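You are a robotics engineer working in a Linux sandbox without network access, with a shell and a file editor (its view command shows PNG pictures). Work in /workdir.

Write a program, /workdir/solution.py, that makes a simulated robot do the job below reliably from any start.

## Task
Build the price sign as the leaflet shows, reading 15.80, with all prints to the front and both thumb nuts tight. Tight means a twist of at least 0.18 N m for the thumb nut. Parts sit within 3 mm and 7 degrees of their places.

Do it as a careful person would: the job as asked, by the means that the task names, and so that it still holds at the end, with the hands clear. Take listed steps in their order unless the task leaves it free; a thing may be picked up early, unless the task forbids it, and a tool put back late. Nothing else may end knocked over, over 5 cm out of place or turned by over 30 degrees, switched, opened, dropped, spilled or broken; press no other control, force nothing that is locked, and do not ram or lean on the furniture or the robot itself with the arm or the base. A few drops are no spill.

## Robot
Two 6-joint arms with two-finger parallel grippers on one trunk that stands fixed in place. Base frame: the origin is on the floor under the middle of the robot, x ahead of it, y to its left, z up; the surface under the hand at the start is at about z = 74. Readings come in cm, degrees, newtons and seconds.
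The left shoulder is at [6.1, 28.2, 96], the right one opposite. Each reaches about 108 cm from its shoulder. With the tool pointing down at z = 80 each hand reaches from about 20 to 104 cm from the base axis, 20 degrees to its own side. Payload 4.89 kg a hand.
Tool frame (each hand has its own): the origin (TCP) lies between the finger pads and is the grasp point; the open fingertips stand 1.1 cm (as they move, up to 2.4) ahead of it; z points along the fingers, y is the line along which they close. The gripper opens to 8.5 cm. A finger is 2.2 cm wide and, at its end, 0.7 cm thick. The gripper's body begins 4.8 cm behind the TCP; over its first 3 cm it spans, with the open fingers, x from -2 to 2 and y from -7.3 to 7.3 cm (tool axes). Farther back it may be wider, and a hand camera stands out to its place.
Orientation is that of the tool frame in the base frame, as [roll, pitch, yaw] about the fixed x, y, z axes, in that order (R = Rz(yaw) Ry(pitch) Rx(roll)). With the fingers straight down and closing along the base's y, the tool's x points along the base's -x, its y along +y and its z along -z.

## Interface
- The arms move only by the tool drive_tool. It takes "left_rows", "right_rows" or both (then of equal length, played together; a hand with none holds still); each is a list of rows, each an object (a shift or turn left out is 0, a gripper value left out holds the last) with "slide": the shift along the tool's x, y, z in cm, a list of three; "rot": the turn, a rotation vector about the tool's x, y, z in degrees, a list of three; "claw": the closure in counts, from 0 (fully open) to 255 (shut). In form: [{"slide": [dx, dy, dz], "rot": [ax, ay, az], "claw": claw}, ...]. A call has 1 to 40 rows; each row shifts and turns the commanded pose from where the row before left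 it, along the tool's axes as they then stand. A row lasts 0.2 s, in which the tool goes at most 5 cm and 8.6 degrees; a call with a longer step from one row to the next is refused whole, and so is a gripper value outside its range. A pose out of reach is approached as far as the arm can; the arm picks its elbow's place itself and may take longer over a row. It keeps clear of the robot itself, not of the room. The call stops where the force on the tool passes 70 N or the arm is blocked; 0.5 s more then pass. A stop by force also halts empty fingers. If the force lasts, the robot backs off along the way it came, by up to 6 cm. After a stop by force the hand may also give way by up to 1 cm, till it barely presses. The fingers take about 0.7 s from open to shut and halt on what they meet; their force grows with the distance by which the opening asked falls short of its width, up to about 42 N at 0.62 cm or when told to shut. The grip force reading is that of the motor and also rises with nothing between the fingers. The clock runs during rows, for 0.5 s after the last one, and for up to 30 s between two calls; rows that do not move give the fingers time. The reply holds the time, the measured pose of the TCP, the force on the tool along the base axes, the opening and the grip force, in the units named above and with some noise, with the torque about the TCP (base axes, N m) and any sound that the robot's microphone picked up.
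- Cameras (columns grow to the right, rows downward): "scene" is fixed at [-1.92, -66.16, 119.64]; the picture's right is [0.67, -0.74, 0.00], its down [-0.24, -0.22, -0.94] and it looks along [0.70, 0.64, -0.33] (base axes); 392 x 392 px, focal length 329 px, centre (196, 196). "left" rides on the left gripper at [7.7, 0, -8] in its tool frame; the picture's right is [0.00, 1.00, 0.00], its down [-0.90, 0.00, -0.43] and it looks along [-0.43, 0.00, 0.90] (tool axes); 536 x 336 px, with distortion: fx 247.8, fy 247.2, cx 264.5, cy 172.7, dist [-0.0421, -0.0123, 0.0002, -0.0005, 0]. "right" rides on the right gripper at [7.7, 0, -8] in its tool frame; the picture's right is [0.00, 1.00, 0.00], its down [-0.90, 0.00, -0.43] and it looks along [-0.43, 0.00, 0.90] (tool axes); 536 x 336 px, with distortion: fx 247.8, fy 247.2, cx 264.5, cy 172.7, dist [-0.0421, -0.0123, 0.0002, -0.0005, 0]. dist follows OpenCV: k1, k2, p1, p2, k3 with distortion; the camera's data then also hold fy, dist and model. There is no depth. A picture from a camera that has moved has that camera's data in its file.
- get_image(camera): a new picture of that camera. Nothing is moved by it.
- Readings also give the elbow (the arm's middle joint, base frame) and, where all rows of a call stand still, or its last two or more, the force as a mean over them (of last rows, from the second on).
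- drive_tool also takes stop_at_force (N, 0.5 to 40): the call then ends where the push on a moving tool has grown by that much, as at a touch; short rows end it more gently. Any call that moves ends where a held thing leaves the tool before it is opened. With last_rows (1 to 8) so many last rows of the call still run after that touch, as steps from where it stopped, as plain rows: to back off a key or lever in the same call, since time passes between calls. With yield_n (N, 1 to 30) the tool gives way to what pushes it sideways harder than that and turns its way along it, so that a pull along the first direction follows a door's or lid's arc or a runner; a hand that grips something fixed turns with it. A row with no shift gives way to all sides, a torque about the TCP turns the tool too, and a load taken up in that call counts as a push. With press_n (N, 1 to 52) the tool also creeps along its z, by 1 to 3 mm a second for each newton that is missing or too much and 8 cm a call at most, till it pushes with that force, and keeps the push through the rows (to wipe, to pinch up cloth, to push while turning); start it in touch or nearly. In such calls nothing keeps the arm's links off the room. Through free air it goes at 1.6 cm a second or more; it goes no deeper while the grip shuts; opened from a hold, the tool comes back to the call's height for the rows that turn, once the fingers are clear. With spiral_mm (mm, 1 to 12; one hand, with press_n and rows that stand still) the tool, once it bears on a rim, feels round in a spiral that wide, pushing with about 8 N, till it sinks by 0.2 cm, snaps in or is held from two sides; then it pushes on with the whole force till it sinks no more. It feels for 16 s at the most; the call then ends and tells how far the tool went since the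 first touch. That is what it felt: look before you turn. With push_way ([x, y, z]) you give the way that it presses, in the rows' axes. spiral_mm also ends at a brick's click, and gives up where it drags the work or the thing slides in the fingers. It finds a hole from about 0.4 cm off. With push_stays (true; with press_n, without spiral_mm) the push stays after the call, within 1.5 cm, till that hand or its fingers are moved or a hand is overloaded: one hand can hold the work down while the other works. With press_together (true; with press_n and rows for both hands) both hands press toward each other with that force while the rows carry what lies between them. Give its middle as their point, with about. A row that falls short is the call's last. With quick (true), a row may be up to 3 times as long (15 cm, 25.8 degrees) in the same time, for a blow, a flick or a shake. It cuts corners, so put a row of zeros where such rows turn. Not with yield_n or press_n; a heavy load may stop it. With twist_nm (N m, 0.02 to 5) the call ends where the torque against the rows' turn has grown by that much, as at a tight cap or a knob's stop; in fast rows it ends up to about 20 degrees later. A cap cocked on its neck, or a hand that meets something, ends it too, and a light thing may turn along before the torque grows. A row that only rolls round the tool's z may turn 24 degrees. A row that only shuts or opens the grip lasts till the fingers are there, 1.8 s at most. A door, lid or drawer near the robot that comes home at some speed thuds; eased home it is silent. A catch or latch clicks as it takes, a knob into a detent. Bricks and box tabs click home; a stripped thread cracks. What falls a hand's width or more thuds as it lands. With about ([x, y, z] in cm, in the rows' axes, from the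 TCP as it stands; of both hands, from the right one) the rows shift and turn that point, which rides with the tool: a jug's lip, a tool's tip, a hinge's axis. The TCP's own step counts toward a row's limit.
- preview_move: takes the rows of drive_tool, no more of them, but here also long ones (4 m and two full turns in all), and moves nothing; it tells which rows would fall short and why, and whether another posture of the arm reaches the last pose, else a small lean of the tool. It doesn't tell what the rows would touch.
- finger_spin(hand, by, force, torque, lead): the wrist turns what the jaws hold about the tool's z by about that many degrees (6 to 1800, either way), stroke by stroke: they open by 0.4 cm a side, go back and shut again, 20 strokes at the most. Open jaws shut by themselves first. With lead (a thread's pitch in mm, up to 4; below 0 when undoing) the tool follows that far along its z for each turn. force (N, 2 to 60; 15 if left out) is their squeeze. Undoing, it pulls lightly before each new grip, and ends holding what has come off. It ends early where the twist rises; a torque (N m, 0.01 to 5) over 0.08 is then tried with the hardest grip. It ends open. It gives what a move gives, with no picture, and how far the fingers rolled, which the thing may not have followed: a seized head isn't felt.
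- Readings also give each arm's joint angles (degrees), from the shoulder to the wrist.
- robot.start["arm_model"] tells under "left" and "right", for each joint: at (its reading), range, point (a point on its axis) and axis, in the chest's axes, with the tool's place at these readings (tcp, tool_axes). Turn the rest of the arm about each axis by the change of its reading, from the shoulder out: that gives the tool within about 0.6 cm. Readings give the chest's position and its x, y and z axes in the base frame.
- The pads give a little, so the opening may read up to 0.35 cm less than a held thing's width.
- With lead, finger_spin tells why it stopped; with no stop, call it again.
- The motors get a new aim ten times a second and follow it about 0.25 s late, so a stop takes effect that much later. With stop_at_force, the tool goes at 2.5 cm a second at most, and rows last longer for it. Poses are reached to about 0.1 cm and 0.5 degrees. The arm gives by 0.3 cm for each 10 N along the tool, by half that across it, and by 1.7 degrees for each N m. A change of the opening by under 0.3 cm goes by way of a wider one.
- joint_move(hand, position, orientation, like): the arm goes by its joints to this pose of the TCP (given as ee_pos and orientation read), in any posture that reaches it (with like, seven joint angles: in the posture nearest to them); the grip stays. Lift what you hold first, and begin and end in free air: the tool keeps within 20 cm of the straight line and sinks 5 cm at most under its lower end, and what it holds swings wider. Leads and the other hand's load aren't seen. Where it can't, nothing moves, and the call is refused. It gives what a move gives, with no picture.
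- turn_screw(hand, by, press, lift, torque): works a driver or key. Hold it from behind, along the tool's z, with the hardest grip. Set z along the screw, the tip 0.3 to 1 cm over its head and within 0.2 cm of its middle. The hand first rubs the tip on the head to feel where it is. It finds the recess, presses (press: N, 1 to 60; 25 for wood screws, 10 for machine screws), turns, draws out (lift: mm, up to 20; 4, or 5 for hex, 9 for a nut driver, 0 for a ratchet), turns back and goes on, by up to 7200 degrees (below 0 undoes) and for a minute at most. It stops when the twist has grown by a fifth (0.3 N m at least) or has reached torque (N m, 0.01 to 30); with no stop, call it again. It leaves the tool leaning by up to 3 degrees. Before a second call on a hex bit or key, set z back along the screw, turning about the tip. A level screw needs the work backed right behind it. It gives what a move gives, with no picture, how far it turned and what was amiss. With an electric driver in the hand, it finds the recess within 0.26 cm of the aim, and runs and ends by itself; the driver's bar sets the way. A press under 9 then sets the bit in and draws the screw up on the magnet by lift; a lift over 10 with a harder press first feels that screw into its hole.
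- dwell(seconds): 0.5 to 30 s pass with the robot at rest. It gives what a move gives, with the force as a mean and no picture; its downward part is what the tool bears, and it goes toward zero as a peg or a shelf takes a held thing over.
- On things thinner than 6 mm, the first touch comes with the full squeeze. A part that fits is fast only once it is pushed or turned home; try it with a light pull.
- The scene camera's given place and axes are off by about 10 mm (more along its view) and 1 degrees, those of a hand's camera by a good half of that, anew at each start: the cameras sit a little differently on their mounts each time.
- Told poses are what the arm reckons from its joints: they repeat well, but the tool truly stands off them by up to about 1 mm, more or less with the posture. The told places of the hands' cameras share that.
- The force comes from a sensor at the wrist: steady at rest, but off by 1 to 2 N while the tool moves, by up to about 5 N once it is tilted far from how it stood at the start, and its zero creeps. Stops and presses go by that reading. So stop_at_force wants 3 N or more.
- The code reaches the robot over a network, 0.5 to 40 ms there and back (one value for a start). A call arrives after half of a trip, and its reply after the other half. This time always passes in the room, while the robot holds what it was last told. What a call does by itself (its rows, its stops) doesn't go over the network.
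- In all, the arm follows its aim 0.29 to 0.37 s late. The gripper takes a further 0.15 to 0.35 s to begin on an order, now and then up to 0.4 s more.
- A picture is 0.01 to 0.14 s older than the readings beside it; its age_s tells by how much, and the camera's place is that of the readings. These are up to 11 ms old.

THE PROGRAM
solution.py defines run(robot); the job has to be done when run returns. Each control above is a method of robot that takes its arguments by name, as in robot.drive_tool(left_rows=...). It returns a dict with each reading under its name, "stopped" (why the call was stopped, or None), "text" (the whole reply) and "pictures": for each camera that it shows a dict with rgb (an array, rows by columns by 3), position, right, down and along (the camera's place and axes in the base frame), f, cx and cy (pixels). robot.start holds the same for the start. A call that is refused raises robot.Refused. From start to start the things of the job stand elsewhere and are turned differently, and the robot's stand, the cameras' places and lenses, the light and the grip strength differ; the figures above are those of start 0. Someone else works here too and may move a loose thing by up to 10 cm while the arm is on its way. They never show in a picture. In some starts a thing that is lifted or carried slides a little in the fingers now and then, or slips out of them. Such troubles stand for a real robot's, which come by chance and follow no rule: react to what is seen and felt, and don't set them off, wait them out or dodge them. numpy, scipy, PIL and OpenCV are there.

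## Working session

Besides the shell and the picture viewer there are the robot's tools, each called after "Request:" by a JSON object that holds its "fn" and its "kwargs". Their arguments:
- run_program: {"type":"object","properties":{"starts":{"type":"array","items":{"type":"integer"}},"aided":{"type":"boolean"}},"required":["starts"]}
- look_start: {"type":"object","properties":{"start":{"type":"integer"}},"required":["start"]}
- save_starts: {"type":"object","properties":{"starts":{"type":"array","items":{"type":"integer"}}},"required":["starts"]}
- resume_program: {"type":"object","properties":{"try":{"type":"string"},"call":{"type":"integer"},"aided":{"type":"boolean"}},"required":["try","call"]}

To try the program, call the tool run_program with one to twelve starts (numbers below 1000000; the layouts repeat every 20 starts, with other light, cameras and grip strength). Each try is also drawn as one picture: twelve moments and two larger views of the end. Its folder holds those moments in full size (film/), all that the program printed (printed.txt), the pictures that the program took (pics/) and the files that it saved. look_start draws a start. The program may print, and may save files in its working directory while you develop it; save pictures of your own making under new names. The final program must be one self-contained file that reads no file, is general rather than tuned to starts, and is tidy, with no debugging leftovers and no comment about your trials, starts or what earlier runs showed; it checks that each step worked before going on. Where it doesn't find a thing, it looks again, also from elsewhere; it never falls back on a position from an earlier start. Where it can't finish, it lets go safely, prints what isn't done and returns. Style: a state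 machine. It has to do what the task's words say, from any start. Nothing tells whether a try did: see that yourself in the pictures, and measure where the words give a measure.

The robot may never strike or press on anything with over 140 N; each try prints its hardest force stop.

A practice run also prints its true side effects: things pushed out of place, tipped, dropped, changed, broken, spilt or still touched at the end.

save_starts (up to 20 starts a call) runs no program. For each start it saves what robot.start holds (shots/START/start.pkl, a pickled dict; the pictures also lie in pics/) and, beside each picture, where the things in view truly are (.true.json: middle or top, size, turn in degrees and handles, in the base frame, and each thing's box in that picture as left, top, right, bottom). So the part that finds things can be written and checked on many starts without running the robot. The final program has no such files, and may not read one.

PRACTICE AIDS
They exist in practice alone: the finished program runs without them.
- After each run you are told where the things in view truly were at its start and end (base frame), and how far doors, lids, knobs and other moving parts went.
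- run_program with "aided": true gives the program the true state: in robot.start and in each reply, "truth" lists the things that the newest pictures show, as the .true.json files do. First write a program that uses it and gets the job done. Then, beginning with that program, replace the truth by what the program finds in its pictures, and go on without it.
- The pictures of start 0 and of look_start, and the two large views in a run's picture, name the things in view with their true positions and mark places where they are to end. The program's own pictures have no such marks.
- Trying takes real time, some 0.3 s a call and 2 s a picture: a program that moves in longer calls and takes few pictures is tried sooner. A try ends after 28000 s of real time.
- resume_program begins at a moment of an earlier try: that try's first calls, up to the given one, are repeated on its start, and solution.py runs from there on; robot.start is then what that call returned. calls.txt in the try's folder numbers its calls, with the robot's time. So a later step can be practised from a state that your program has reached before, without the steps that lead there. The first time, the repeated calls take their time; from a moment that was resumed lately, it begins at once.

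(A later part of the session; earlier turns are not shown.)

Request:
{"fn": "run_program", "kwargs": {"starts": [226,221,144,145,147,148,149,157], "aided": true}}

```text
start 226: the program ran to its end; ended at 590 s after 393 calls; force stops 0; side effects: none; picture: runs/047_start226/film.png
truly, at the start (base frame, cm): sign base middle [63.0, 4.1, 76.2], turned -82.0 degrees; number one tile middle [44.9, 34.4, 78.3], turned -115.0 degrees; number five tile middle [59.7, 29.5, 78.3], turned -106.0 degrees; decimal point tile middle [42.1, 28.5, 78.3], turned -115.0 degrees; number eight tile middle [65.2, 48.5, 78.3], turned -106.0 degrees; number zero tile middle [47.7, 40.4, 78.3], turned -115.0 degrees; unit tile middle [63.4, 42.2, 78.3], turned -106.0 degrees; grooved post middle [39.2, -19.5, 84.0], turned -84.0 degrees; grooved post middle [39.9, -26.5, 84.0], turned 96.0 degrees; middle bar middle [43.8, 3.9, 74.7], turned 138.0 degrees; name board middle [73.2, -31.0, 78.4], turned -105.0 degrees; top rail middle [76.1, 12.4, 75.3], turned -83.0 degrees; offer star middle [76.7, 36.5, 79.2], turned -57.0 degrees; thumb nut middle [55.8, -22.5, 74.8], turned 48.0 degrees; thumb nut middle [56.5, -16.7, 74.8], turned -71.0 degrees; number six tile middle [50.5, 46.4, 78.3], turned -115.0 degrees
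truly, at the end (base frame, cm): sign base middle [63.0, 4.1, 76.2], turned -82.0 degrees; number one tile middle [61.6, 13.9, 79.1], turned -81.0 degrees; number five tile middle [62.1, 9.8, 79.1], turned -82.0 degrees; decimal point tile middle [62.6, 6.6, 79.1], turned -82.0 degrees; number eight tile middle [63.0, 3.4, 79.1], turned -82.0 degrees; number zero tile middle [63.6, -0.6, 79.1], turned -82.0 degrees; unit tile middle [64.4, -5.1, 79.1], turned -82.0 degrees; grooved post middle [61.1, 17.2, 84.8], turned -82.0 degrees; grooved post middle [64.9, -9.1, 84.8], turned 98.0 degrees; middle bar middle [63.0, 4.0, 83.5], turned 98.0 degrees; name board middle [73.2, -31.0, 78.4], turned -105.0 degrees; top rail middle [76.1, 12.4, 75.3], turned -83.0 degrees; offer star middle [76.7, 36.5, 79.2], turned -57.0 degrees; thumb nut middle [55.8, -22.5, 74.8], turned 48.0 degrees; thumb nut middle [56.5, -16.7, 74.8], turned -71.0 degrees; number six tile middle [50.5, 46.4, 78.3], turned -115.0 degrees
DAZZLED right
find: the left arm has no free way to a viewpoint
find: the left arm has no free way to a viewpoint
find: the left arm has no free way to a viewpoint
find: the left arm has no free way to a viewpoint
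find: the left arm has no free way to a viewpoint
find: the left arm has no free way to a viewpoint
find: the left arm has no free way to a viewpoint
find: the left arm has no free way to a viewpoint
find: the left arm has no free way to a viewpoint
find: the left arm has no free way to a viewpoint
find: the left arm has no free way to a viewpoint
find: the left arm has no free way to a viewpoint
find: the left arm has no free way to a viewpoint
Not done; still to be fitted: board, rail, nut, nut, star
step 9 calls 393 pictures 81 real 441 own 25 clock 590.5

start 221: the program ran to its end; ended at 529 s after 332 calls; force stops 0; side effects: none; picture: runs/047_start221/film.png
truly, at the start (base frame, cm): sign base middle [64.1, -3.5, 76.2], turned -92.0 degrees; number one tile middle [45.8, 21.0, 78.3], turned -106.0 degrees; number five tile middle [64.2, 25.4, 78.3], turned -106.0 degrees; decimal point tile middle [44.0, 14.6, 78.3], turned -106.0 degrees; number eight tile middle [69.5, 44.5, 78.3], turned -106.0 degrees; number zero tile middle [47.6, 27.3, 78.3], turned -106.0 degrees; unit tile middle [67.8, 38.1, 78.3], turned -106.0 degrees; grooved post middle [54.9, -35.1, 84.0], turned -79.0 degrees; grooved post middle [56.3, -42.0, 84.0], turned 101.0 degrees; middle bar middle [49.5, -3.8, 74.7], turned 104.0 degrees; name board middle [69.7, -34.5, 78.4], turned -99.0 degrees; top rail middle [77.2, 6.2, 75.3], turned 111.0 degrees; offer star middle [80.4, 32.4, 79.2], turned -60.0 degrees; thumb nut middle [50.8, -21.9, 74.8], turned -37.0 degrees; thumb nut middle [60.8, -26.9, 74.8], turned -116.0 degrees; number six tile middle [49.4, 33.7, 78.3], turned -106.0 degrees
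truly, at the end (base frame, cm): sign base middle [64.1, -3.5, 76.2], turned -92.0 degrees; number one tile middle [64.5, 6.3, 79.1], turned -92.0 degrees; number five tile middle [64.3, 2.3, 79.1], turned -92.0 degrees; decimal point tile middle [64.2, -1.0, 79.1], turned -92.0 degrees; number eight tile middle [64.1, -4.2, 79.1], turned -92.0 degrees; number zero tile middle [63.9, -8.3, 79.1], turned -92.0 degrees; unit tile middle [63.7, -12.8, 79.1], turned -92.0 degrees; grooved post middle [64.6, 9.7, 84.8], turned -92.0 degrees; grooved post middle [56.3, -42.0, 84.0], turned 101.0 degrees; middle bar middle [49.5, -3.8, 74.7], turned 104.0 degrees; name board middle [69.7, -34.5, 78.4], turned -99.0 degrees; top rail middle [77.2, 6.2, 75.3], turned 111.0 degrees; offer star middle [80.4, 32.4, 79.2], turned -60.0 degrees; thumb nut middle [50.8, -21.9, 74.8], turned -37.0 degrees; thumb nut middle [60.8, -26.9, 74.8], turned -116.0 degrees; number six tile middle [49.4, 33.7, 78.3], turned -106.0 degrees
DAZZLED right
inventory: not found: board rack
find: the left arm has no free way to a viewpoint
find: the left arm has no free way to a viewpoint
find: the left arm has no free way to a viewpoint
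find: the left arm has no free way to a viewpoint
find: the left arm has no free way to a viewpoint
find: the left arm has no free way to a viewpoint
find: the left arm has no free way to a viewpoint
find: the left arm has no free way to a viewpoint
find: the left arm has no free way to a viewpoint
find: the left arm has no free way to a viewpoint
find: the left arm has no free way to a viewpoint
find: the left arm has no free way to a viewpoint
find: the left arm has no free way to a viewpoint
Not done; still to be fitted: post, bar, board, rail, nut, nut, star
step 7 calls 332 pictures 75 real 386 own 31 clock 528.9

start 144: the program ran to its end; ended at 53 s after 43 calls; force stops 0; side effects: none; picture: runs/047_start144/film.png
truly, at the start (base frame, cm): sign base middle [46.3, -9.8, 76.2], turned 110.0 degrees; number one tile middle [65.4, 31.9, 78.3], turned -71.0 degrees; number five tile middle [80.2, 23.6, 78.3], turned -75.0 degrees; decimal point tile middle [67.5, 25.6, 78.3], turned -71.0 degrees; number eight tile middle [75.2, 42.8, 78.3], turned -75.0 degrees; number zero tile middle [63.3, 38.2, 78.3], turned -71.0 degrees; unit tile middle [77.0, 36.4, 78.3], turned -75.0 degrees; grooved post middle [70.6, -34.3, 84.0], turned -117.0 degrees; grooved post middle [67.4, -40.5, 84.0], turned 63.0 degrees; middle bar middle [61.7, 12.3, 74.7], turned 167.0 degrees; name board middle [90.1, -29.9, 78.4], turned -83.0 degrees; top rail middle [79.2, 2.5, 75.3], turned -167.0 degrees; offer star middle [88.4, 26.9, 79.2], turned -76.0 degrees; thumb nut middle [69.9, -7.8, 74.8], turned -25.0 degrees; thumb nut middle [71.3, -14.4, 74.8], turned -53.0 degrees; number six tile middle [61.1, 44.4, 78.3], turned -71.0 degrees
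truly, at the end (base frame, cm): sign base middle [46.3, -9.8, 76.2], turned 110.0 degrees; number one tile middle [65.4, 31.9, 78.3], turned -71.0 degrees; number five tile middle [80.2, 23.6, 78.3], turned -75.0 degrees; decimal point tile middle [67.5, 25.6, 78.3], turned -71.0 degrees; number eight tile middle [75.2, 42.8, 78.3], turned -75.0 degrees; number zero tile middle [63.3, 38.2, 78.3], turned -71.0 degrees; unit tile middle [77.0, 36.4, 78.3], turned -75.0 degrees; grooved post middle [70.6, -34.3, 84.0], turned -117.0 degrees; grooved post middle [67.4, -40.5, 84.0], turned 63.0 degrees; middle bar middle [61.7, 12.3, 74.7], turned 167.0 degrees; name board middle [90.1, -29.9, 78.4], turned -83.0 degrees; top rail middle [79.2, 2.5, 75.3], turned -167.0 degrees; offer star middle [88.4, 26.9, 79.2], turned -76.0 degrees; thumb nut middle [69.9, -7.8, 74.8], turned -25.0 degrees; thumb nut middle [71.3, -14.4, 74.8], turned -53.0 degrees
DAZZLED right
read: the left arm has no free way to a viewpoint
read: the left arm has no free way to a viewpoint
read: the left arm has no free way to a viewpoint
read: the left arm has no free way to a viewpoint
read: the left arm has no free way to a viewpoint
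read: the left arm has no free way to a viewpoint
read: the left arm has no free way to a viewpoint
read: the left arm has no free way to a viewpoint
read: the left arm has no free way to a viewpoint
read: the left arm has no free way to a viewpoint
read: the left arm has no free way to a viewpoint
read: the left arm has no free way to a viewpoint
read: the left arm has no free way to a viewpoint
Not done; still to be fitted: 1, 5, ., 8, 0, unit, post, post, bar, board, rail, nut, nut, star
step 0 calls 43 pictures 15 real 54 own 20 clock 53.5

start 145: the program ran to its end; ended at 54 s after 43 calls; force stops 0; side effects: none; picture: runs/047_start145/film.png
truly, at the start (base frame, cm): sign base middle [67.5, -1.2, 76.2], turned -83.0 degrees; number one tile middle [51.9, 30.0, 78.3], turned -59.0 degrees; number five tile middle [66.7, 21.9, 78.3], turned -98.0 degrees; decimal point tile middle [55.3, 24.3, 78.3], turned -59.0 degrees; number eight tile middle [69.3, 41.6, 78.3], turned -98.0 degrees; number zero tile middle [48.6, 35.7, 78.3], turned -59.0 degrees; unit tile middle [68.5, 35.0, 78.3], turned -98.0 degrees; grooved post middle [67.2, -37.9, 84.0], turned -114.0 degrees; grooved post middle [64.3, -44.3, 84.0], turned 66.0 degrees; middle bar middle [44.8, 0.2, 74.7], turned -165.0 degrees; name board middle [82.2, -33.9, 78.4], turned -97.0 degrees; top rail middle [79.0, -1.0, 75.3], turned 82.0 degrees; offer star middle [80.4, 27.5, 79.2], turned -124.0 degrees; thumb nut middle [54.7, -16.7, 74.8], turned -156.0 degrees; thumb nut middle [61.2, -24.7, 74.8], turned -103.0 degrees; number three tile middle [67.6, 28.5, 78.3], turned -98.0 degrees
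truly, at the end (base frame, cm): sign base middle [67.5, -1.2, 76.2], turned -83.0 degrees; number one tile middle [51.9, 30.0, 78.3], turned -59.0 degrees; number five tile middle [66.7, 21.9, 78.3], turned -98.0 degrees; decimal point tile middle [55.3, 24.3, 78.3], turned -59.0 degrees; number eight tile middle [69.3, 41.6, 78.3], turned -98.0 degrees; number zero tile middle [48.6, 35.7, 78.3], turned -59.0 degrees; unit tile middle [68.5, 35.0, 78.3], turned -98.0 degrees; grooved post middle [67.2, -37.9, 84.0], turned -114.0 degrees; grooved post middle [64.3, -44.3, 84.0], turned 66.0 degrees; middle bar middle [44.8, 0.2, 74.7], turned -165.0 degrees; name board middle [82.2, -33.9, 78.4], turned -97.0 degrees; top rail middle [79.0, -1.0, 75.3], turned 82.0 degrees; offer star middle [80.4, 27.5, 79.2], turned -124.0 degrees; thumb nut middle [54.7, -16.7, 74.8], turned -156.0 degrees; thumb nut middle [61.2, -24.7, 74.8], turned -103.0 degrees; number six tile middle [45.2, 41.3, 78.3], turned -59.0 degrees
DAZZLED right
read: the left arm has no free way to a viewpoint
read: the left arm has no free way to a viewpoint
read: the left arm has no free way to a viewpoint
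read: the left arm has no free way to a viewpoint
read: the left arm has no free way to a viewpoint
read: the left arm has no free way to a viewpoint
read: the left arm has no free way to a viewpoint
read: the left arm has no free way to a viewpoint
read: the left arm has no free way to a viewpoint
read: the left arm has no free way to a viewpoint
read: the left arm has no free way to a viewpoint
read: the left arm has no free way to a viewpoint
read: the left arm has no free way to a viewpoint
Not done; still to be fitted: 1, 5, ., 8, 0, unit, post, post, bar, board, rail, nut, nut, star
step 0 calls 43 pictures 15 real 55 own 19 clock 54.0

start 147: the program ran to its end; ended at 560 s after 399 calls; force stops 0; side effects: none; picture: runs/047_start147/film.png
truly, at the start (base frame, cm): sign base middle [61.3, 7.3, 76.2], turned -90.0 degrees; number one tile middle [41.6, 30.1, 78.3], turned -91.0 degrees; number five tile middle [65.4, 31.3, 78.3], turned -87.0 degrees; decimal point tile middle [41.5, 23.5, 78.3], turned -91.0 degrees; number eight tile middle [64.4, 51.1, 78.3], turned -87.0 degrees; number zero tile middle [41.7, 36.7, 78.3], turned -91.0 degrees; unit tile middle [64.8, 44.5, 78.3], turned -87.0 degrees; grooved post middle [44.6, -26.3, 84.0], turned -67.0 degrees; grooved post middle [47.3, -32.8, 84.0], turned 113.0 degrees; middle bar middle [43.6, 5.8, 74.7], turned -63.0 degrees; name board middle [77.9, -26.0, 78.4], turned -91.0 degrees; top rail middle [76.8, 16.2, 75.3], turned -68.0 degrees; offer star middle [80.5, 39.8, 79.2], turned -89.0 degrees; thumb nut middle [71.5, -3.4, 74.8], turned 21.0 degrees; thumb nut middle [79.3, -8.3, 74.8], turned 30.0 degrees; number three tile middle [65.1, 37.9, 78.3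], turned -87.0 degrees
truly, at the end (base frame, cm): sign base middle [61.3, 7.3, 76.2], turned -90.0 degrees; number one tile middle [61.2, 17.1, 79.1], turned -90.0 degrees; number five tile middle [61.2, 13.0, 79.1], turned -90.0 degrees; decimal point tile middle [61.3, 9.8, 79.1], turned -89.0 degrees; number eight tile middle [61.3, 6.6, 79.1], turned -90.0 degrees; number zero tile middle [61.3, 2.5, 79.1], turned -89.0 degrees; unit tile middle [61.4, -2.0, 79.1], turned -90.0 degrees; grooved post middle [61.2, 20.6, 84.8], turned -90.0 degrees; grooved post middle [61.3, -6.1, 84.8], turned 90.0 degrees; middle bar middle [61.3, 7.3, 83.5], turned -90.0 degrees; name board middle [77.9, -26.0, 78.4], turned -91.0 degrees; top rail middle [76.8, 16.2, 75.3], turned -68.0 degrees; offer star middle [80.5, 39.8, 79.2], turned -89.0 degrees; thumb nut middle [71.5, -3.4, 74.8], turned 21.0 degrees; thumb nut middle [79.3, -8.3, 74.8], turned 30.0 degrees; number six tile middle [41.8, 43.3, 78.3], turned -91.0 degrees
DAZZLED right
inventory: not found: board rack
find: the left arm has no free way to a viewpoint
find: the left arm has no free way to a viewpoint
find: the left arm has no free way to a viewpoint
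find: the left arm has no free way to a viewpoint
find: the left arm has no free way to a viewpoint
find: the left arm has no free way to a viewpoint
find: the left arm has no free way to a viewpoint
find: the left arm has no free way to a viewpoint
find: the left arm has no free way to a viewpoint
find: the left arm has no free way to a viewpoint
find: the left arm has no free way to a viewpoint
find: the left arm has no free way to a viewpoint
find: the left arm has no free way to a viewpoint
Not done; still to be fitted: board, rail, nut, nut, star
step 9 calls 399 pictures 85 real 422 own 30 clock 560.2

start 148: the program ran to its end; ended at 570 s after 392 calls; force stops 0; side effects: none; picture: runs/047_start148/film.png
truly, at the start (base frame, cm): sign base middle [65.4, -0.1, 76.2], turned -92.0 degrees; number one tile middle [53.4, 28.2, 78.3], turned -99.0 degrees; number five tile middle [68.4, 23.6, 78.3], turned -89.0 degrees; decimal point tile middle [52.3, 21.7, 78.3], turned -99.0 degrees; number eight tile middle [67.9, 43.4, 78.3], turned -89.0 degrees; number zero tile middle [54.5, 34.7, 78.3], turned -99.0 degrees; unit tile middle [68.1, 36.8, 78.3], turned -89.0 degrees; grooved post middle [58.4, -30.0, 84.0], turned -102.0 degrees; grooved post middle [57.0, -36.9, 84.0], turned 78.0 degrees; middle bar middle [44.8, -1.4, 74.7], turned 27.0 degrees; name board middle [69.7, -33.6, 78.4], turned -77.0 degrees; top rail middle [77.6, -2.3, 75.3], turned 86.0 degrees; offer star middle [83.0, 29.4, 79.2], turned -55.0 degrees; thumb nut middle [53.5, -21.7, 74.8], turned -22.0 degrees; thumb nut middle [60.7, -20.9, 74.8], turned 38.0 degrees; number six tile middle [55.6, 41.2, 78.3], turned -99.0 degrees
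truly, at the end (base frame, cm): sign base middle [65.4, -0.1, 76.2], turned -92.0 degrees; number one tile middle [65.7, 9.8, 79.1], turned -92.0 degrees; number five tile middle [65.6, 5.7, 79.1], turned -92.0 degrees; decimal point tile middle [65.5, 2.5, 79.1], turned -91.0 degrees; number eight tile middle [65.4, -0.6, 79.1], turned -92.0 degrees; number zero tile middle [65.3, -4.8, 79.1], turned -92.0 degrees; unit tile middle [65.2, -9.3, 79.1], turned -92.0 degrees; grooved post middle [65.9, 13.2, 84.8], turned -92.0 degrees; grooved post middle [65.0, -13.4, 84.8], turned 88.0 degrees; middle bar middle [65.5, 0.0, 83.5], turned -92.0 degrees; name board middle [69.7, -33.6, 78.4], turned -77.0 degrees; top rail middle [77.6, -2.3, 75.3], turned 86.0 degrees; offer star middle [83.0, 29.4, 79.2], turned -55.0 degrees; thumb nut middle [53.5, -21.7, 74.8], turned -22.0 degrees; thumb nut middle [60.7, -20.9, 74.8], turned 38.0 degrees; number six tile middle [55.6, 41.2, 78.3], turned -99.0 degrees
DAZZLED right
EVENT 171 insert 8 inserted: 8 held err -0.03 -0.12 -0.41 yaw -0.5 tilt 2 [75.6, 82.7] open 0.88
EVENT 277 carry post carried: post held err -0.02 0.05 -0.32 yaw -0.4 tilt 1 [86.0, 104.4] open 2.0
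find: the left arm has no free way to a viewpoint
find: the left arm has no free way to a viewpoint
find: the left arm has no free way to a viewpoint
find: the left arm has no free way to a viewpoint
find: the left arm has no free way to a viewpoint
find: the left arm has no free way to a viewpoint
find: the left arm has no free way to a viewpoint
find: the left arm has no free way to a viewpoint
find: the left arm has no free way to a viewpoint
find: the left arm has no free way to a viewpoint
find: the left arm has no free way to a viewpoint
find: the left arm has no free way to a viewpoint
find: the left arm has no free way to a viewpoint
Not done; still to be fitted: board, rail, nut, nut, star
step 9 calls 392 pictures 81 real 432 own 25 clock 569.7

start 149: the program ran to its end; ended at 375 s after 260 calls; force stops 0; side effects: none; picture: runs/047_start149/film.png
truly, at the start (base frame, cm): sign base middle [62.6, -4.3, 76.2], turned -87.0 degrees; number one tile middle [52.5, 28.3, 78.3], turned -117.0 degrees; number five tile middle [66.4, 17.1, 78.3], turned -93.0 degrees; decimal point tile middle [49.5, 22.5, 78.3], turned -117.0 degrees; number eight tile middle [67.3, 36.8, 78.3], turned -93.0 degrees; number zero tile middle [55.5, 34.2, 78.3], turned -117.0 degrees; unit tile middle [67.1, 30.2, 78.3], turned -93.0 degrees; grooved post middle [69.9, -36.6, 84.0], turned -90.0 degrees; grooved post middle [69.9, -43.6, 84.0], turned 90.0 degrees; middle bar middle [42.5, -1.2, 74.7], turned 106.0 degrees; name board middle [80.4, -31.5, 78.4], turned -93.0 degrees; top rail middle [78.8, -1.5, 75.3], turned -77.0 degrees; offer star middle [79.2, 20.6, 79.2], turned -70.0 degrees; thumb nut middle [43.2, -23.8, 74.8],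 turned -24.0 degrees; thumb nut middle [70.0, -27.0, 74.8], turned -17.0 degrees; number six tile middle [58.5, 40.1, 78.3], turned -117.0 degrees
truly, at the end (base frame, cm): sign base middle [62.6, -4.3, 76.2], turned -87.0 degrees; number one tile middle [62.0, 5.5, 79.1], turned -87.0 degrees; number five tile middle [62.2, 1.5, 79.1], turned -87.0 degrees; decimal point tile middle [62.4, -1.7, 79.1], turned -87.0 degrees; number eight tile middle [67.3, 36.8, 78.3], turned -93.0 degrees; number zero tile middle [55.5, 34.2, 78.3], turned -117.0 degrees; unit tile middle [67.1, 30.2, 78.3], turned -93.0 degrees; grooved post middle [69.9, -36.6, 84.0], turned -90.0 degrees; grooved post middle [69.9, -43.6, 84.0], turned 90.0 degrees; middle bar middle [42.5, -1.2, 74.7], turned 106.0 degrees; name board middle [80.4, -31.5, 78.4], turned -93.0 degrees; top rail middle [78.8, -1.5, 75.3], turned -77.0 degrees; offer star middle [79.2, 20.6, 79.2], turned -70.0 degrees; thumb nut middle [43.2, -23.8, 74.8], turned -24.0 degrees; thumb nut middle [70.0, -27.0, 74.8], turned -17.0 degrees; number six tile middle [58.5, 40.1, 78.3], turned -117.0 degrees
DAZZLED left
read: the prints in the tile rack were not read
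carry: the part slipped out of the fingers
TRACED 134 . at [52.3 18.7 74.4] tilt 90 True err [ 0.07 -0.03 -0.  ] tilt 90
TRACED 165 . at [ 53.  -35.9  74.4] tilt 90 True err [ 0.04 -0.07 -0.  ] tilt 90
TRACED 199 . at [ 53.  -36.1  77.5] tilt 0 True err [-0.01 -0.1   0.02] tilt 0
find: the right arm has no free way to a viewpoint
find: the right arm has no free way to a viewpoint
find: the right arm has no free way to a viewpoint
find: the right arm has no free way to a viewpoint
find: the right arm has no free way to a viewpoint
find: the right arm has no free way to a viewpoint
find: the right arm has no free way to a viewpoint
find: the right arm has no free way to a viewpoint
find: the right arm has no free way to a viewpoint
find: the right arm has no free way to a viewpoint
find: the right arm has no free way to a viewpoint
find: the right arm has no free way to a viewpoint
find: the right arm has no free way to a viewpoint
Not done; still to be fitted: 8, 0, unit, post, post, bar, board, rail, nut, nut, star
step 3 calls 260 pictures 57 real 267 own 37 clock 375.4

start 157: the program ran to its end; ended at 224 s after 155 calls; force stops 0; side effects: none; picture: runs/047_start157/film.png
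truly, at the start (base frame, cm): sign base middle [47.5, 4.5, 76.2], turned 177.0 degrees; number one tile middle [51.1, 25.1, 78.3], turned -62.0 degrees; number five tile middle [69.0, 16.8, 78.3], turned -90.0 degrees; decimal point tile middle [54.2, 19.3, 78.3], turned -62.0 degrees; number eight tile middle [68.9, 36.6, 78.3], turned -90.0 degrees; number zero tile middle [48.1, 31.0, 78.3], turned -62.0 degrees; unit tile middle [69.0, 30.0, 78.3], turned -90.0 degrees; grooved post middle [58.6, -33.8, 84.0], turned -80.0 degrees; grooved post middle [59.8, -40.7, 84.0], turned 100.0 degrees; middle bar middle [43.7, -17.6, 74.7], turned 96.0 degrees; name board middle [82.8, -30.4, 78.4], turned -94.0 degrees; top rail middle [77.3, -1.8, 75.3], turned 62.0 degrees; offer star middle [79.1, 30.0, 79.2], turned -105.0 degrees; thumb nut middle [61.7, -20.8, 74.8], turned -107.0 degrees; thumb nut middle [65.0, -27.1, 74.8], turned -46.0 degrees; number six tile middle [45.0, 36.8, 78.3], turned -62.0 degrees
truly, at the end (base frame, cm): sign base middle [47.5, 4.5, 76.2], turned 177.0 degrees; number one tile middle [57.4, 4.0, 79.1], turned 177.0 degrees; number five tile middle [53.3, 4.3, 79.1], turned 177.0 degrees; decimal point tile middle [50.1, 4.4, 79.1], turned 177.0 degrees; number eight tile middle [68.9, 36.6, 78.3], turned -90.0 degrees; number zero tile middle [48.1, 31.0, 78.3], turned -62.0 degrees; unit tile middle [69.0, 30.0, 78.3], turned -90.0 degrees; grooved post middle [58.6, -33.8, 84.0], turned -80.0 degrees; grooved post middle [59.8, -40.7, 84.0], turned 100.0 degrees; middle bar middle [43.7, -17.6, 74.7], turned 96.0 degrees; name board middle [82.8, -30.4, 78.4], turned -94.0 degrees; top rail middle [77.3, -1.8, 75.3],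 turned 62.0 degrees; offer star middle [79.1, 30.0, 79.2], turned -105.0 degrees; thumb nut middle [61.7, -20.8, 74.8], turned -107.0 degrees; thumb nut middle [65.0, -27.1, 74.8], turned -46.0 degrees; number six tile middle [45.0, 36.8, 78.3], turned -62.0 degrees
DAZZLED left
find: the right arm has no free way to a viewpoint
find: the right arm has no free way to a viewpoint
find: the right arm has no free way to a viewpoint
find: the right arm has no free way to a viewpoint
find: the right arm has no free way to a viewpoint
find: the right arm has no free way to a viewpoint
find: the right arm has no free way to a viewpoint
find: the right arm has no free way to a viewpoint
find: the right arm has no free way to a viewpoint
find: the right arm has no free way to a viewpoint
find: the right arm has no free way to a viewpoint
find: the right arm has no free way to a viewpoint
find: the right arm has no free way to a viewpoint
Not done; still to be fitted: 8, 0, unit, post, post, bar, board, rail, nut, nut, star
step 3 calls 155 pictures 37 real 160 own 17 clock 224.3
```

```bash
cd /workdir; ls; wc -l src/*; grep -n "dazzled\|seeing\|use_nearest" src/*.py
```

```text
build.sh
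dazzle.py
drops.py
final.sh
lib0.py
pics
runs
shots
solution.py
src
start0
tools
v
x1.py
x2.py
x3.py
    82 src/a_geom.py
   177 src/b_vision.py
   197 src/c_fit.py
   101 src/d_parts.py
   387 src/e_arm.py
   123 src/f_map.py
   293 src/g_scene.py
   220 src/h_stray.py
   149 src/k_pinch.py
   626 src/m_job.py
   286 src/n_rescue.py
    28 src/p_end.py
   158 src/z_dev.py
  2827 total
src/b_vision.py:117:        self.dazzled = np.median(picture['rgb']) > 235
src/m_job.py:59:        self.seeing = [arm for arm in self.arms.values() if not arm.camera.dazzled] or list(self.arms.values())
src/m_job.py:60:        self.state, self.arm = 'survey', self.other(self.seeing[0])
src/m_job.py:123:    def use_nearest(self, y):
src/m_job.py:124:        """Go on with the arm on that side of the table, unless its camera is dazzled."""
src/m_job.py:125:        self.use(max(self.seeing, key=lambda arm: y * HOMES[arm.side][1, 3]))
src/m_job.py:171:            self.use_nearest(HOMES[side][1, 3])
src/m_job.py:271:        return max(self.seeing, key=fitness)
src/m_job.py:299:        for arm in sorted(self.seeing, key=lambda arm: arm is not self.arm):
src/m_job.py:312:        if any(good.count(arm.camera) < 3 for arm in self.seeing):
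src/m_job.py:337:        self.use_nearest(rack.pose[1, 3])
src/n_rescue.py:39:            self.use_nearest(spot[1])
src/n_rescue.py:93:        for pinch, arm in product(pinches(part, others)[:200], self.seeing):
src/n_rescue.py:156:        options = list(product(sequels(part, rest) if tilt_of(rest) > 80 else (), self.seeing))
src/n_rescue.py:191:        arms = sorted(self.seeing, key=lambda arm: arm is not self.arm)
src/z_dev.py:56:        n = job.__dict__.pop('step'); job.refits = 0; job.fitted, job.shaken, job.refound, job.seeing = {}, bool(job.part and job.part.astray), None, list(job.arms.values())
```

```bash
cd /workdir; diff -r v/src_038 src | head -700
```

```text
diff -r v/src_038/b_vision.py src/b_vision.py
116a117
>         self.dazzled = np.median(picture['rgb']) > 235
diff -r v/src_038/h_stray.py src/h_stray.py
172c172,173
<         """The best pose, and its merit, that the edges give from these: as they are, squared and flipped."""
---
>         """The best pose, and its merit, that the edges give from these: as they are, squared and flipped.
>         The bar looks much the same on its side as on its foot, so both are tried."""
174a176,179
>         if self.part.kind == 'bar':
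>             roll = np.degrees(np.arctan2(*pose[2, 1:3]))
>             rolled = [pose @ body @ turn('x', angle - roll) @ inv(body) for angle in (0, 90)]
>             pose, _ = self.best_fit([pose, *rolled, *(squared(T, self.points) for T in rolled)])
diff -r v/src_038/k_pinch.py src/k_pinch.py
8c8
<          'bar': (('x', 42), ('x', 90)), 'rail': (('x', 45), ('x', 90), ('x', 135))}
---
>          'bar': (('x', 46), ('x', 90)), 'rail': (('x', 45), ('x', 90), ('x', 135))}
102,103c102,103
<                 slanting = abs(wrap(tilt_of(rest), 90)) > 10 or part.kind not in RESTS
<                 usable = np.flatnonzero(drops <= (2.5 if slanting else 0.3 * (tilt_of(rest) > 1)))
---
>                 may_fall = part.kind not in RESTS or 100 < tilt_of(rest) < 170
>                 usable = np.flatnonzero(drops <= (2.5 if may_fall else 0.3 * (tilt_of(rest) > 80)))
diff -r v/src_038/m_job.py src/m_job.py
31a32
> ASKEW_STEPS = step_grid((0.3, 3), STILL, (0.6, 5), (4, 3), (21, 15), STILL)
35a37
> MOST_REFITS = 5
57c59,60
<         self.state, self.arm = 'survey', self.arms['right']
---
>         self.seeing = [arm for arm in self.arms.values() if not arm.camera.dazzled] or list(self.arms.values())
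>         self.state, self.arm = 'survey', self.other(self.seeing[0])
60,62c63,65
<         self.unread, self.lost, self.resume = [], None, None
<         self.doubts, self.unconfirmed = 0, []
<         self.step, self.setbacks, self.failed_grips = 0, 0, []
---
>         self.unread, self.lost, self.resume, self.refound = [], None, None, None
>         self.fitted, self.unconfirmed, self.shaken, self.refits = {}, [], False, 0
>         self.setbacks, self.doubts, self.failed_grips = 0, 0, []
96a100,104
>     def step(self):
>         """The number of the first step that is not done."""
>         return min(set(range(len(STEPS) + 1)) - set(self.fitted))
> 
>     @property
114a123,126
>     def use_nearest(self, y):
>         """Go on with the arm on that side of the table, unless its camera is dazzled."""
>         self.use(max(self.seeing, key=lambda arm: y * HOMES[arm.side][1, 3]))
> 
159c171
<             self.use(self.arms[side])
---
>             self.use_nearest(HOMES[side][1, 3])
161a174
>                 y *= 1.0 if arm.side == side else 0.6
258c271
<         return max(self.arms.values(), key=fitness)
---
>         return max(self.seeing, key=fitness)
286c299
<         for arm in sorted(self.arms.values(), key=lambda arm: arm is not self.arm):
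---
>         for arm in sorted(self.seeing, key=lambda arm: arm is not self.arm):
299c312
<         if any(good.count(arm.camera) < 3 for arm in self.arms.values()):
---
>         if any(good.count(arm.camera) < 3 for arm in self.seeing):
324c337
<         self.use(self.arms['left' if rack.pose[1, 3] > 0 else 'right'])
---
>         self.use_nearest(rack.pose[1, 3])
368c381
<         self.lost = None
---
>         self.lost, self.refound = None, thing
378a392,393
>         if self.part is None and self.shaken and self.refits < MOST_REFITS:
>             return 'inspect'
481c496
<         if not found:
---
>         if not found and self.refound is not self.base:
491c506
<         nudges, dx, dy, free = list(NUDGES), 0.0, 0.0, arm.torque
---
>         nudges, dx, dy, stride, free = list(NUDGES), 0.0, 0.0, 0.0, arm.torque
506c521,522
<                 dx += 0.14 * np.sign(tipping)
---
>                 stride = -stride / 2 if stride * tipping < 0 else stride or 0.14 * np.sign(tipping)
>                 dx += stride
561,562c577,578
<         part.placed, self.part = True, None
<         self.step, self.setbacks, self.doubts = self.step + 1, 0, 0
---
>         self.fitted[self.step], part.placed, self.part = part, True, None
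>         self.setbacks, self.doubts, self.refound = 0, 0, None
563a580,595
>         return 'choose'
> 
>     def inspect(self):
>         """After a fall, see whether it has knocked a fitted part askew; such a part is fitted anew."""
>         scene, yaw, self.shaken = self.scene, wrap(yaw_of(self.base.pose) + 90, 180), False
>         views = [self.peek(apply(self.base.pose, (0, 0, 6)), yaw + more, (28, 32, 37), (-22, -10), (0, 15, -15))
>                  for more in (-25, 25)]
>         views = [v for v in views if v is not None]
>         scene.align(views, self.base)
>         for step, part in list(self.fitted.items()) if len(views) > 1 else ():
>             share, miss = scene.measure(part, views, ASKEW_STEPS, spread(0.3, 0.1, 0.3, 2, 4, 1))
>             note('inspect', part.name, share, brief(miss), error(self, part))
>             if share < 0.2 or (share > 0.35 and gap(miss, np.eye(4))[1] > 6.5):
>                 say(f'inspect: the {part.name} is askew')
>                 part.pose, part.placed, part.astray, self.refits = part.pose @ miss, False, True, self.refits + 1
>                 del self.fitted[step]
diff -r v/src_038/n_rescue.py src/n_rescue.py
11a12
>         self.shaken = part.kind in ('tile', 'post')
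38c39
<             self.use(self.arms['left' if spot[1] > 0 else 'right'])
---
>             self.use_nearest(spot[1])
62c63,68
<         if part.kind == 'nut' and tilt_of(pose) < 10 and self.near_seat(0.4):
---
>         return 'take_up'
> 
>     def take_up(self):
>         """Go on in the usual way if the part stands upright with room for the hand; else it has to be pinched."""
>         part = self.part
>         if part.kind == 'nut' and tilt_of(part.pose) < 10 and self.near_seat(0.4):
65c71
<         if oriented and tilt_of(part.pose) < 4 and len(self.failed_grips) < 4:
---
>         if self.oriented and tilt_of(part.pose) < 4 and len(self.failed_grips) < 4:
87c93
<         for pinch, arm in product(pinches(part, others)[:200], self.arms.values()):
---
>         for pinch, arm in product(pinches(part, others)[:200], self.seeing):
150c156
<         options = list(product(sequels(part, rest) if tilt_of(rest) > 80 else (), self.arms.values()))
---
>         options = list(product(sequels(part, rest) if tilt_of(rest) > 80 else (), self.seeing))
185c191,192
<         for (tool, way), arm in product(drags(part, scene.shapes(part))[:40], (self.arm, self.other(self.arm))):
---
>         arms = sorted(self.seeing, key=lambda arm: arm is not self.arm)
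>         for (tool, way), arm in product(drags(part, scene.shapes(part))[:40], arms):
diff -r v/src_038/p_end.py src/p_end.py
22c22
<         undone = [name for name, _ in STEPS[self.step:]]
---
>         undone = [name for step, (name, _) in enumerate(STEPS) if step not in self.fitted]
diff -r v/src_038/z_dev.py src/z_dev.py
54c54,59
<     with open(name, 'rb') as f: return U(f).load()
---
>     with open(name, 'rb') as f: job = U(f).load()
>     if 'fitted' not in job.__dict__:
>         n = job.__dict__.pop('step'); job.refits = 0; job.fitted, job.shaken, job.refound, job.seeing = {}, bool(job.part and job.part.astray), None, list(job.arms.values())
>         for k, (name, x) in enumerate(STEPS[:n]):
>             job.fitted[k] = min([t for t in job.scene.things if t.name == name and t.placed], key=lambda t: np.linalg.norm(t.pose[:3, 3] - apply(job.base.pose, (x, 0, 0))))
>     return job
```

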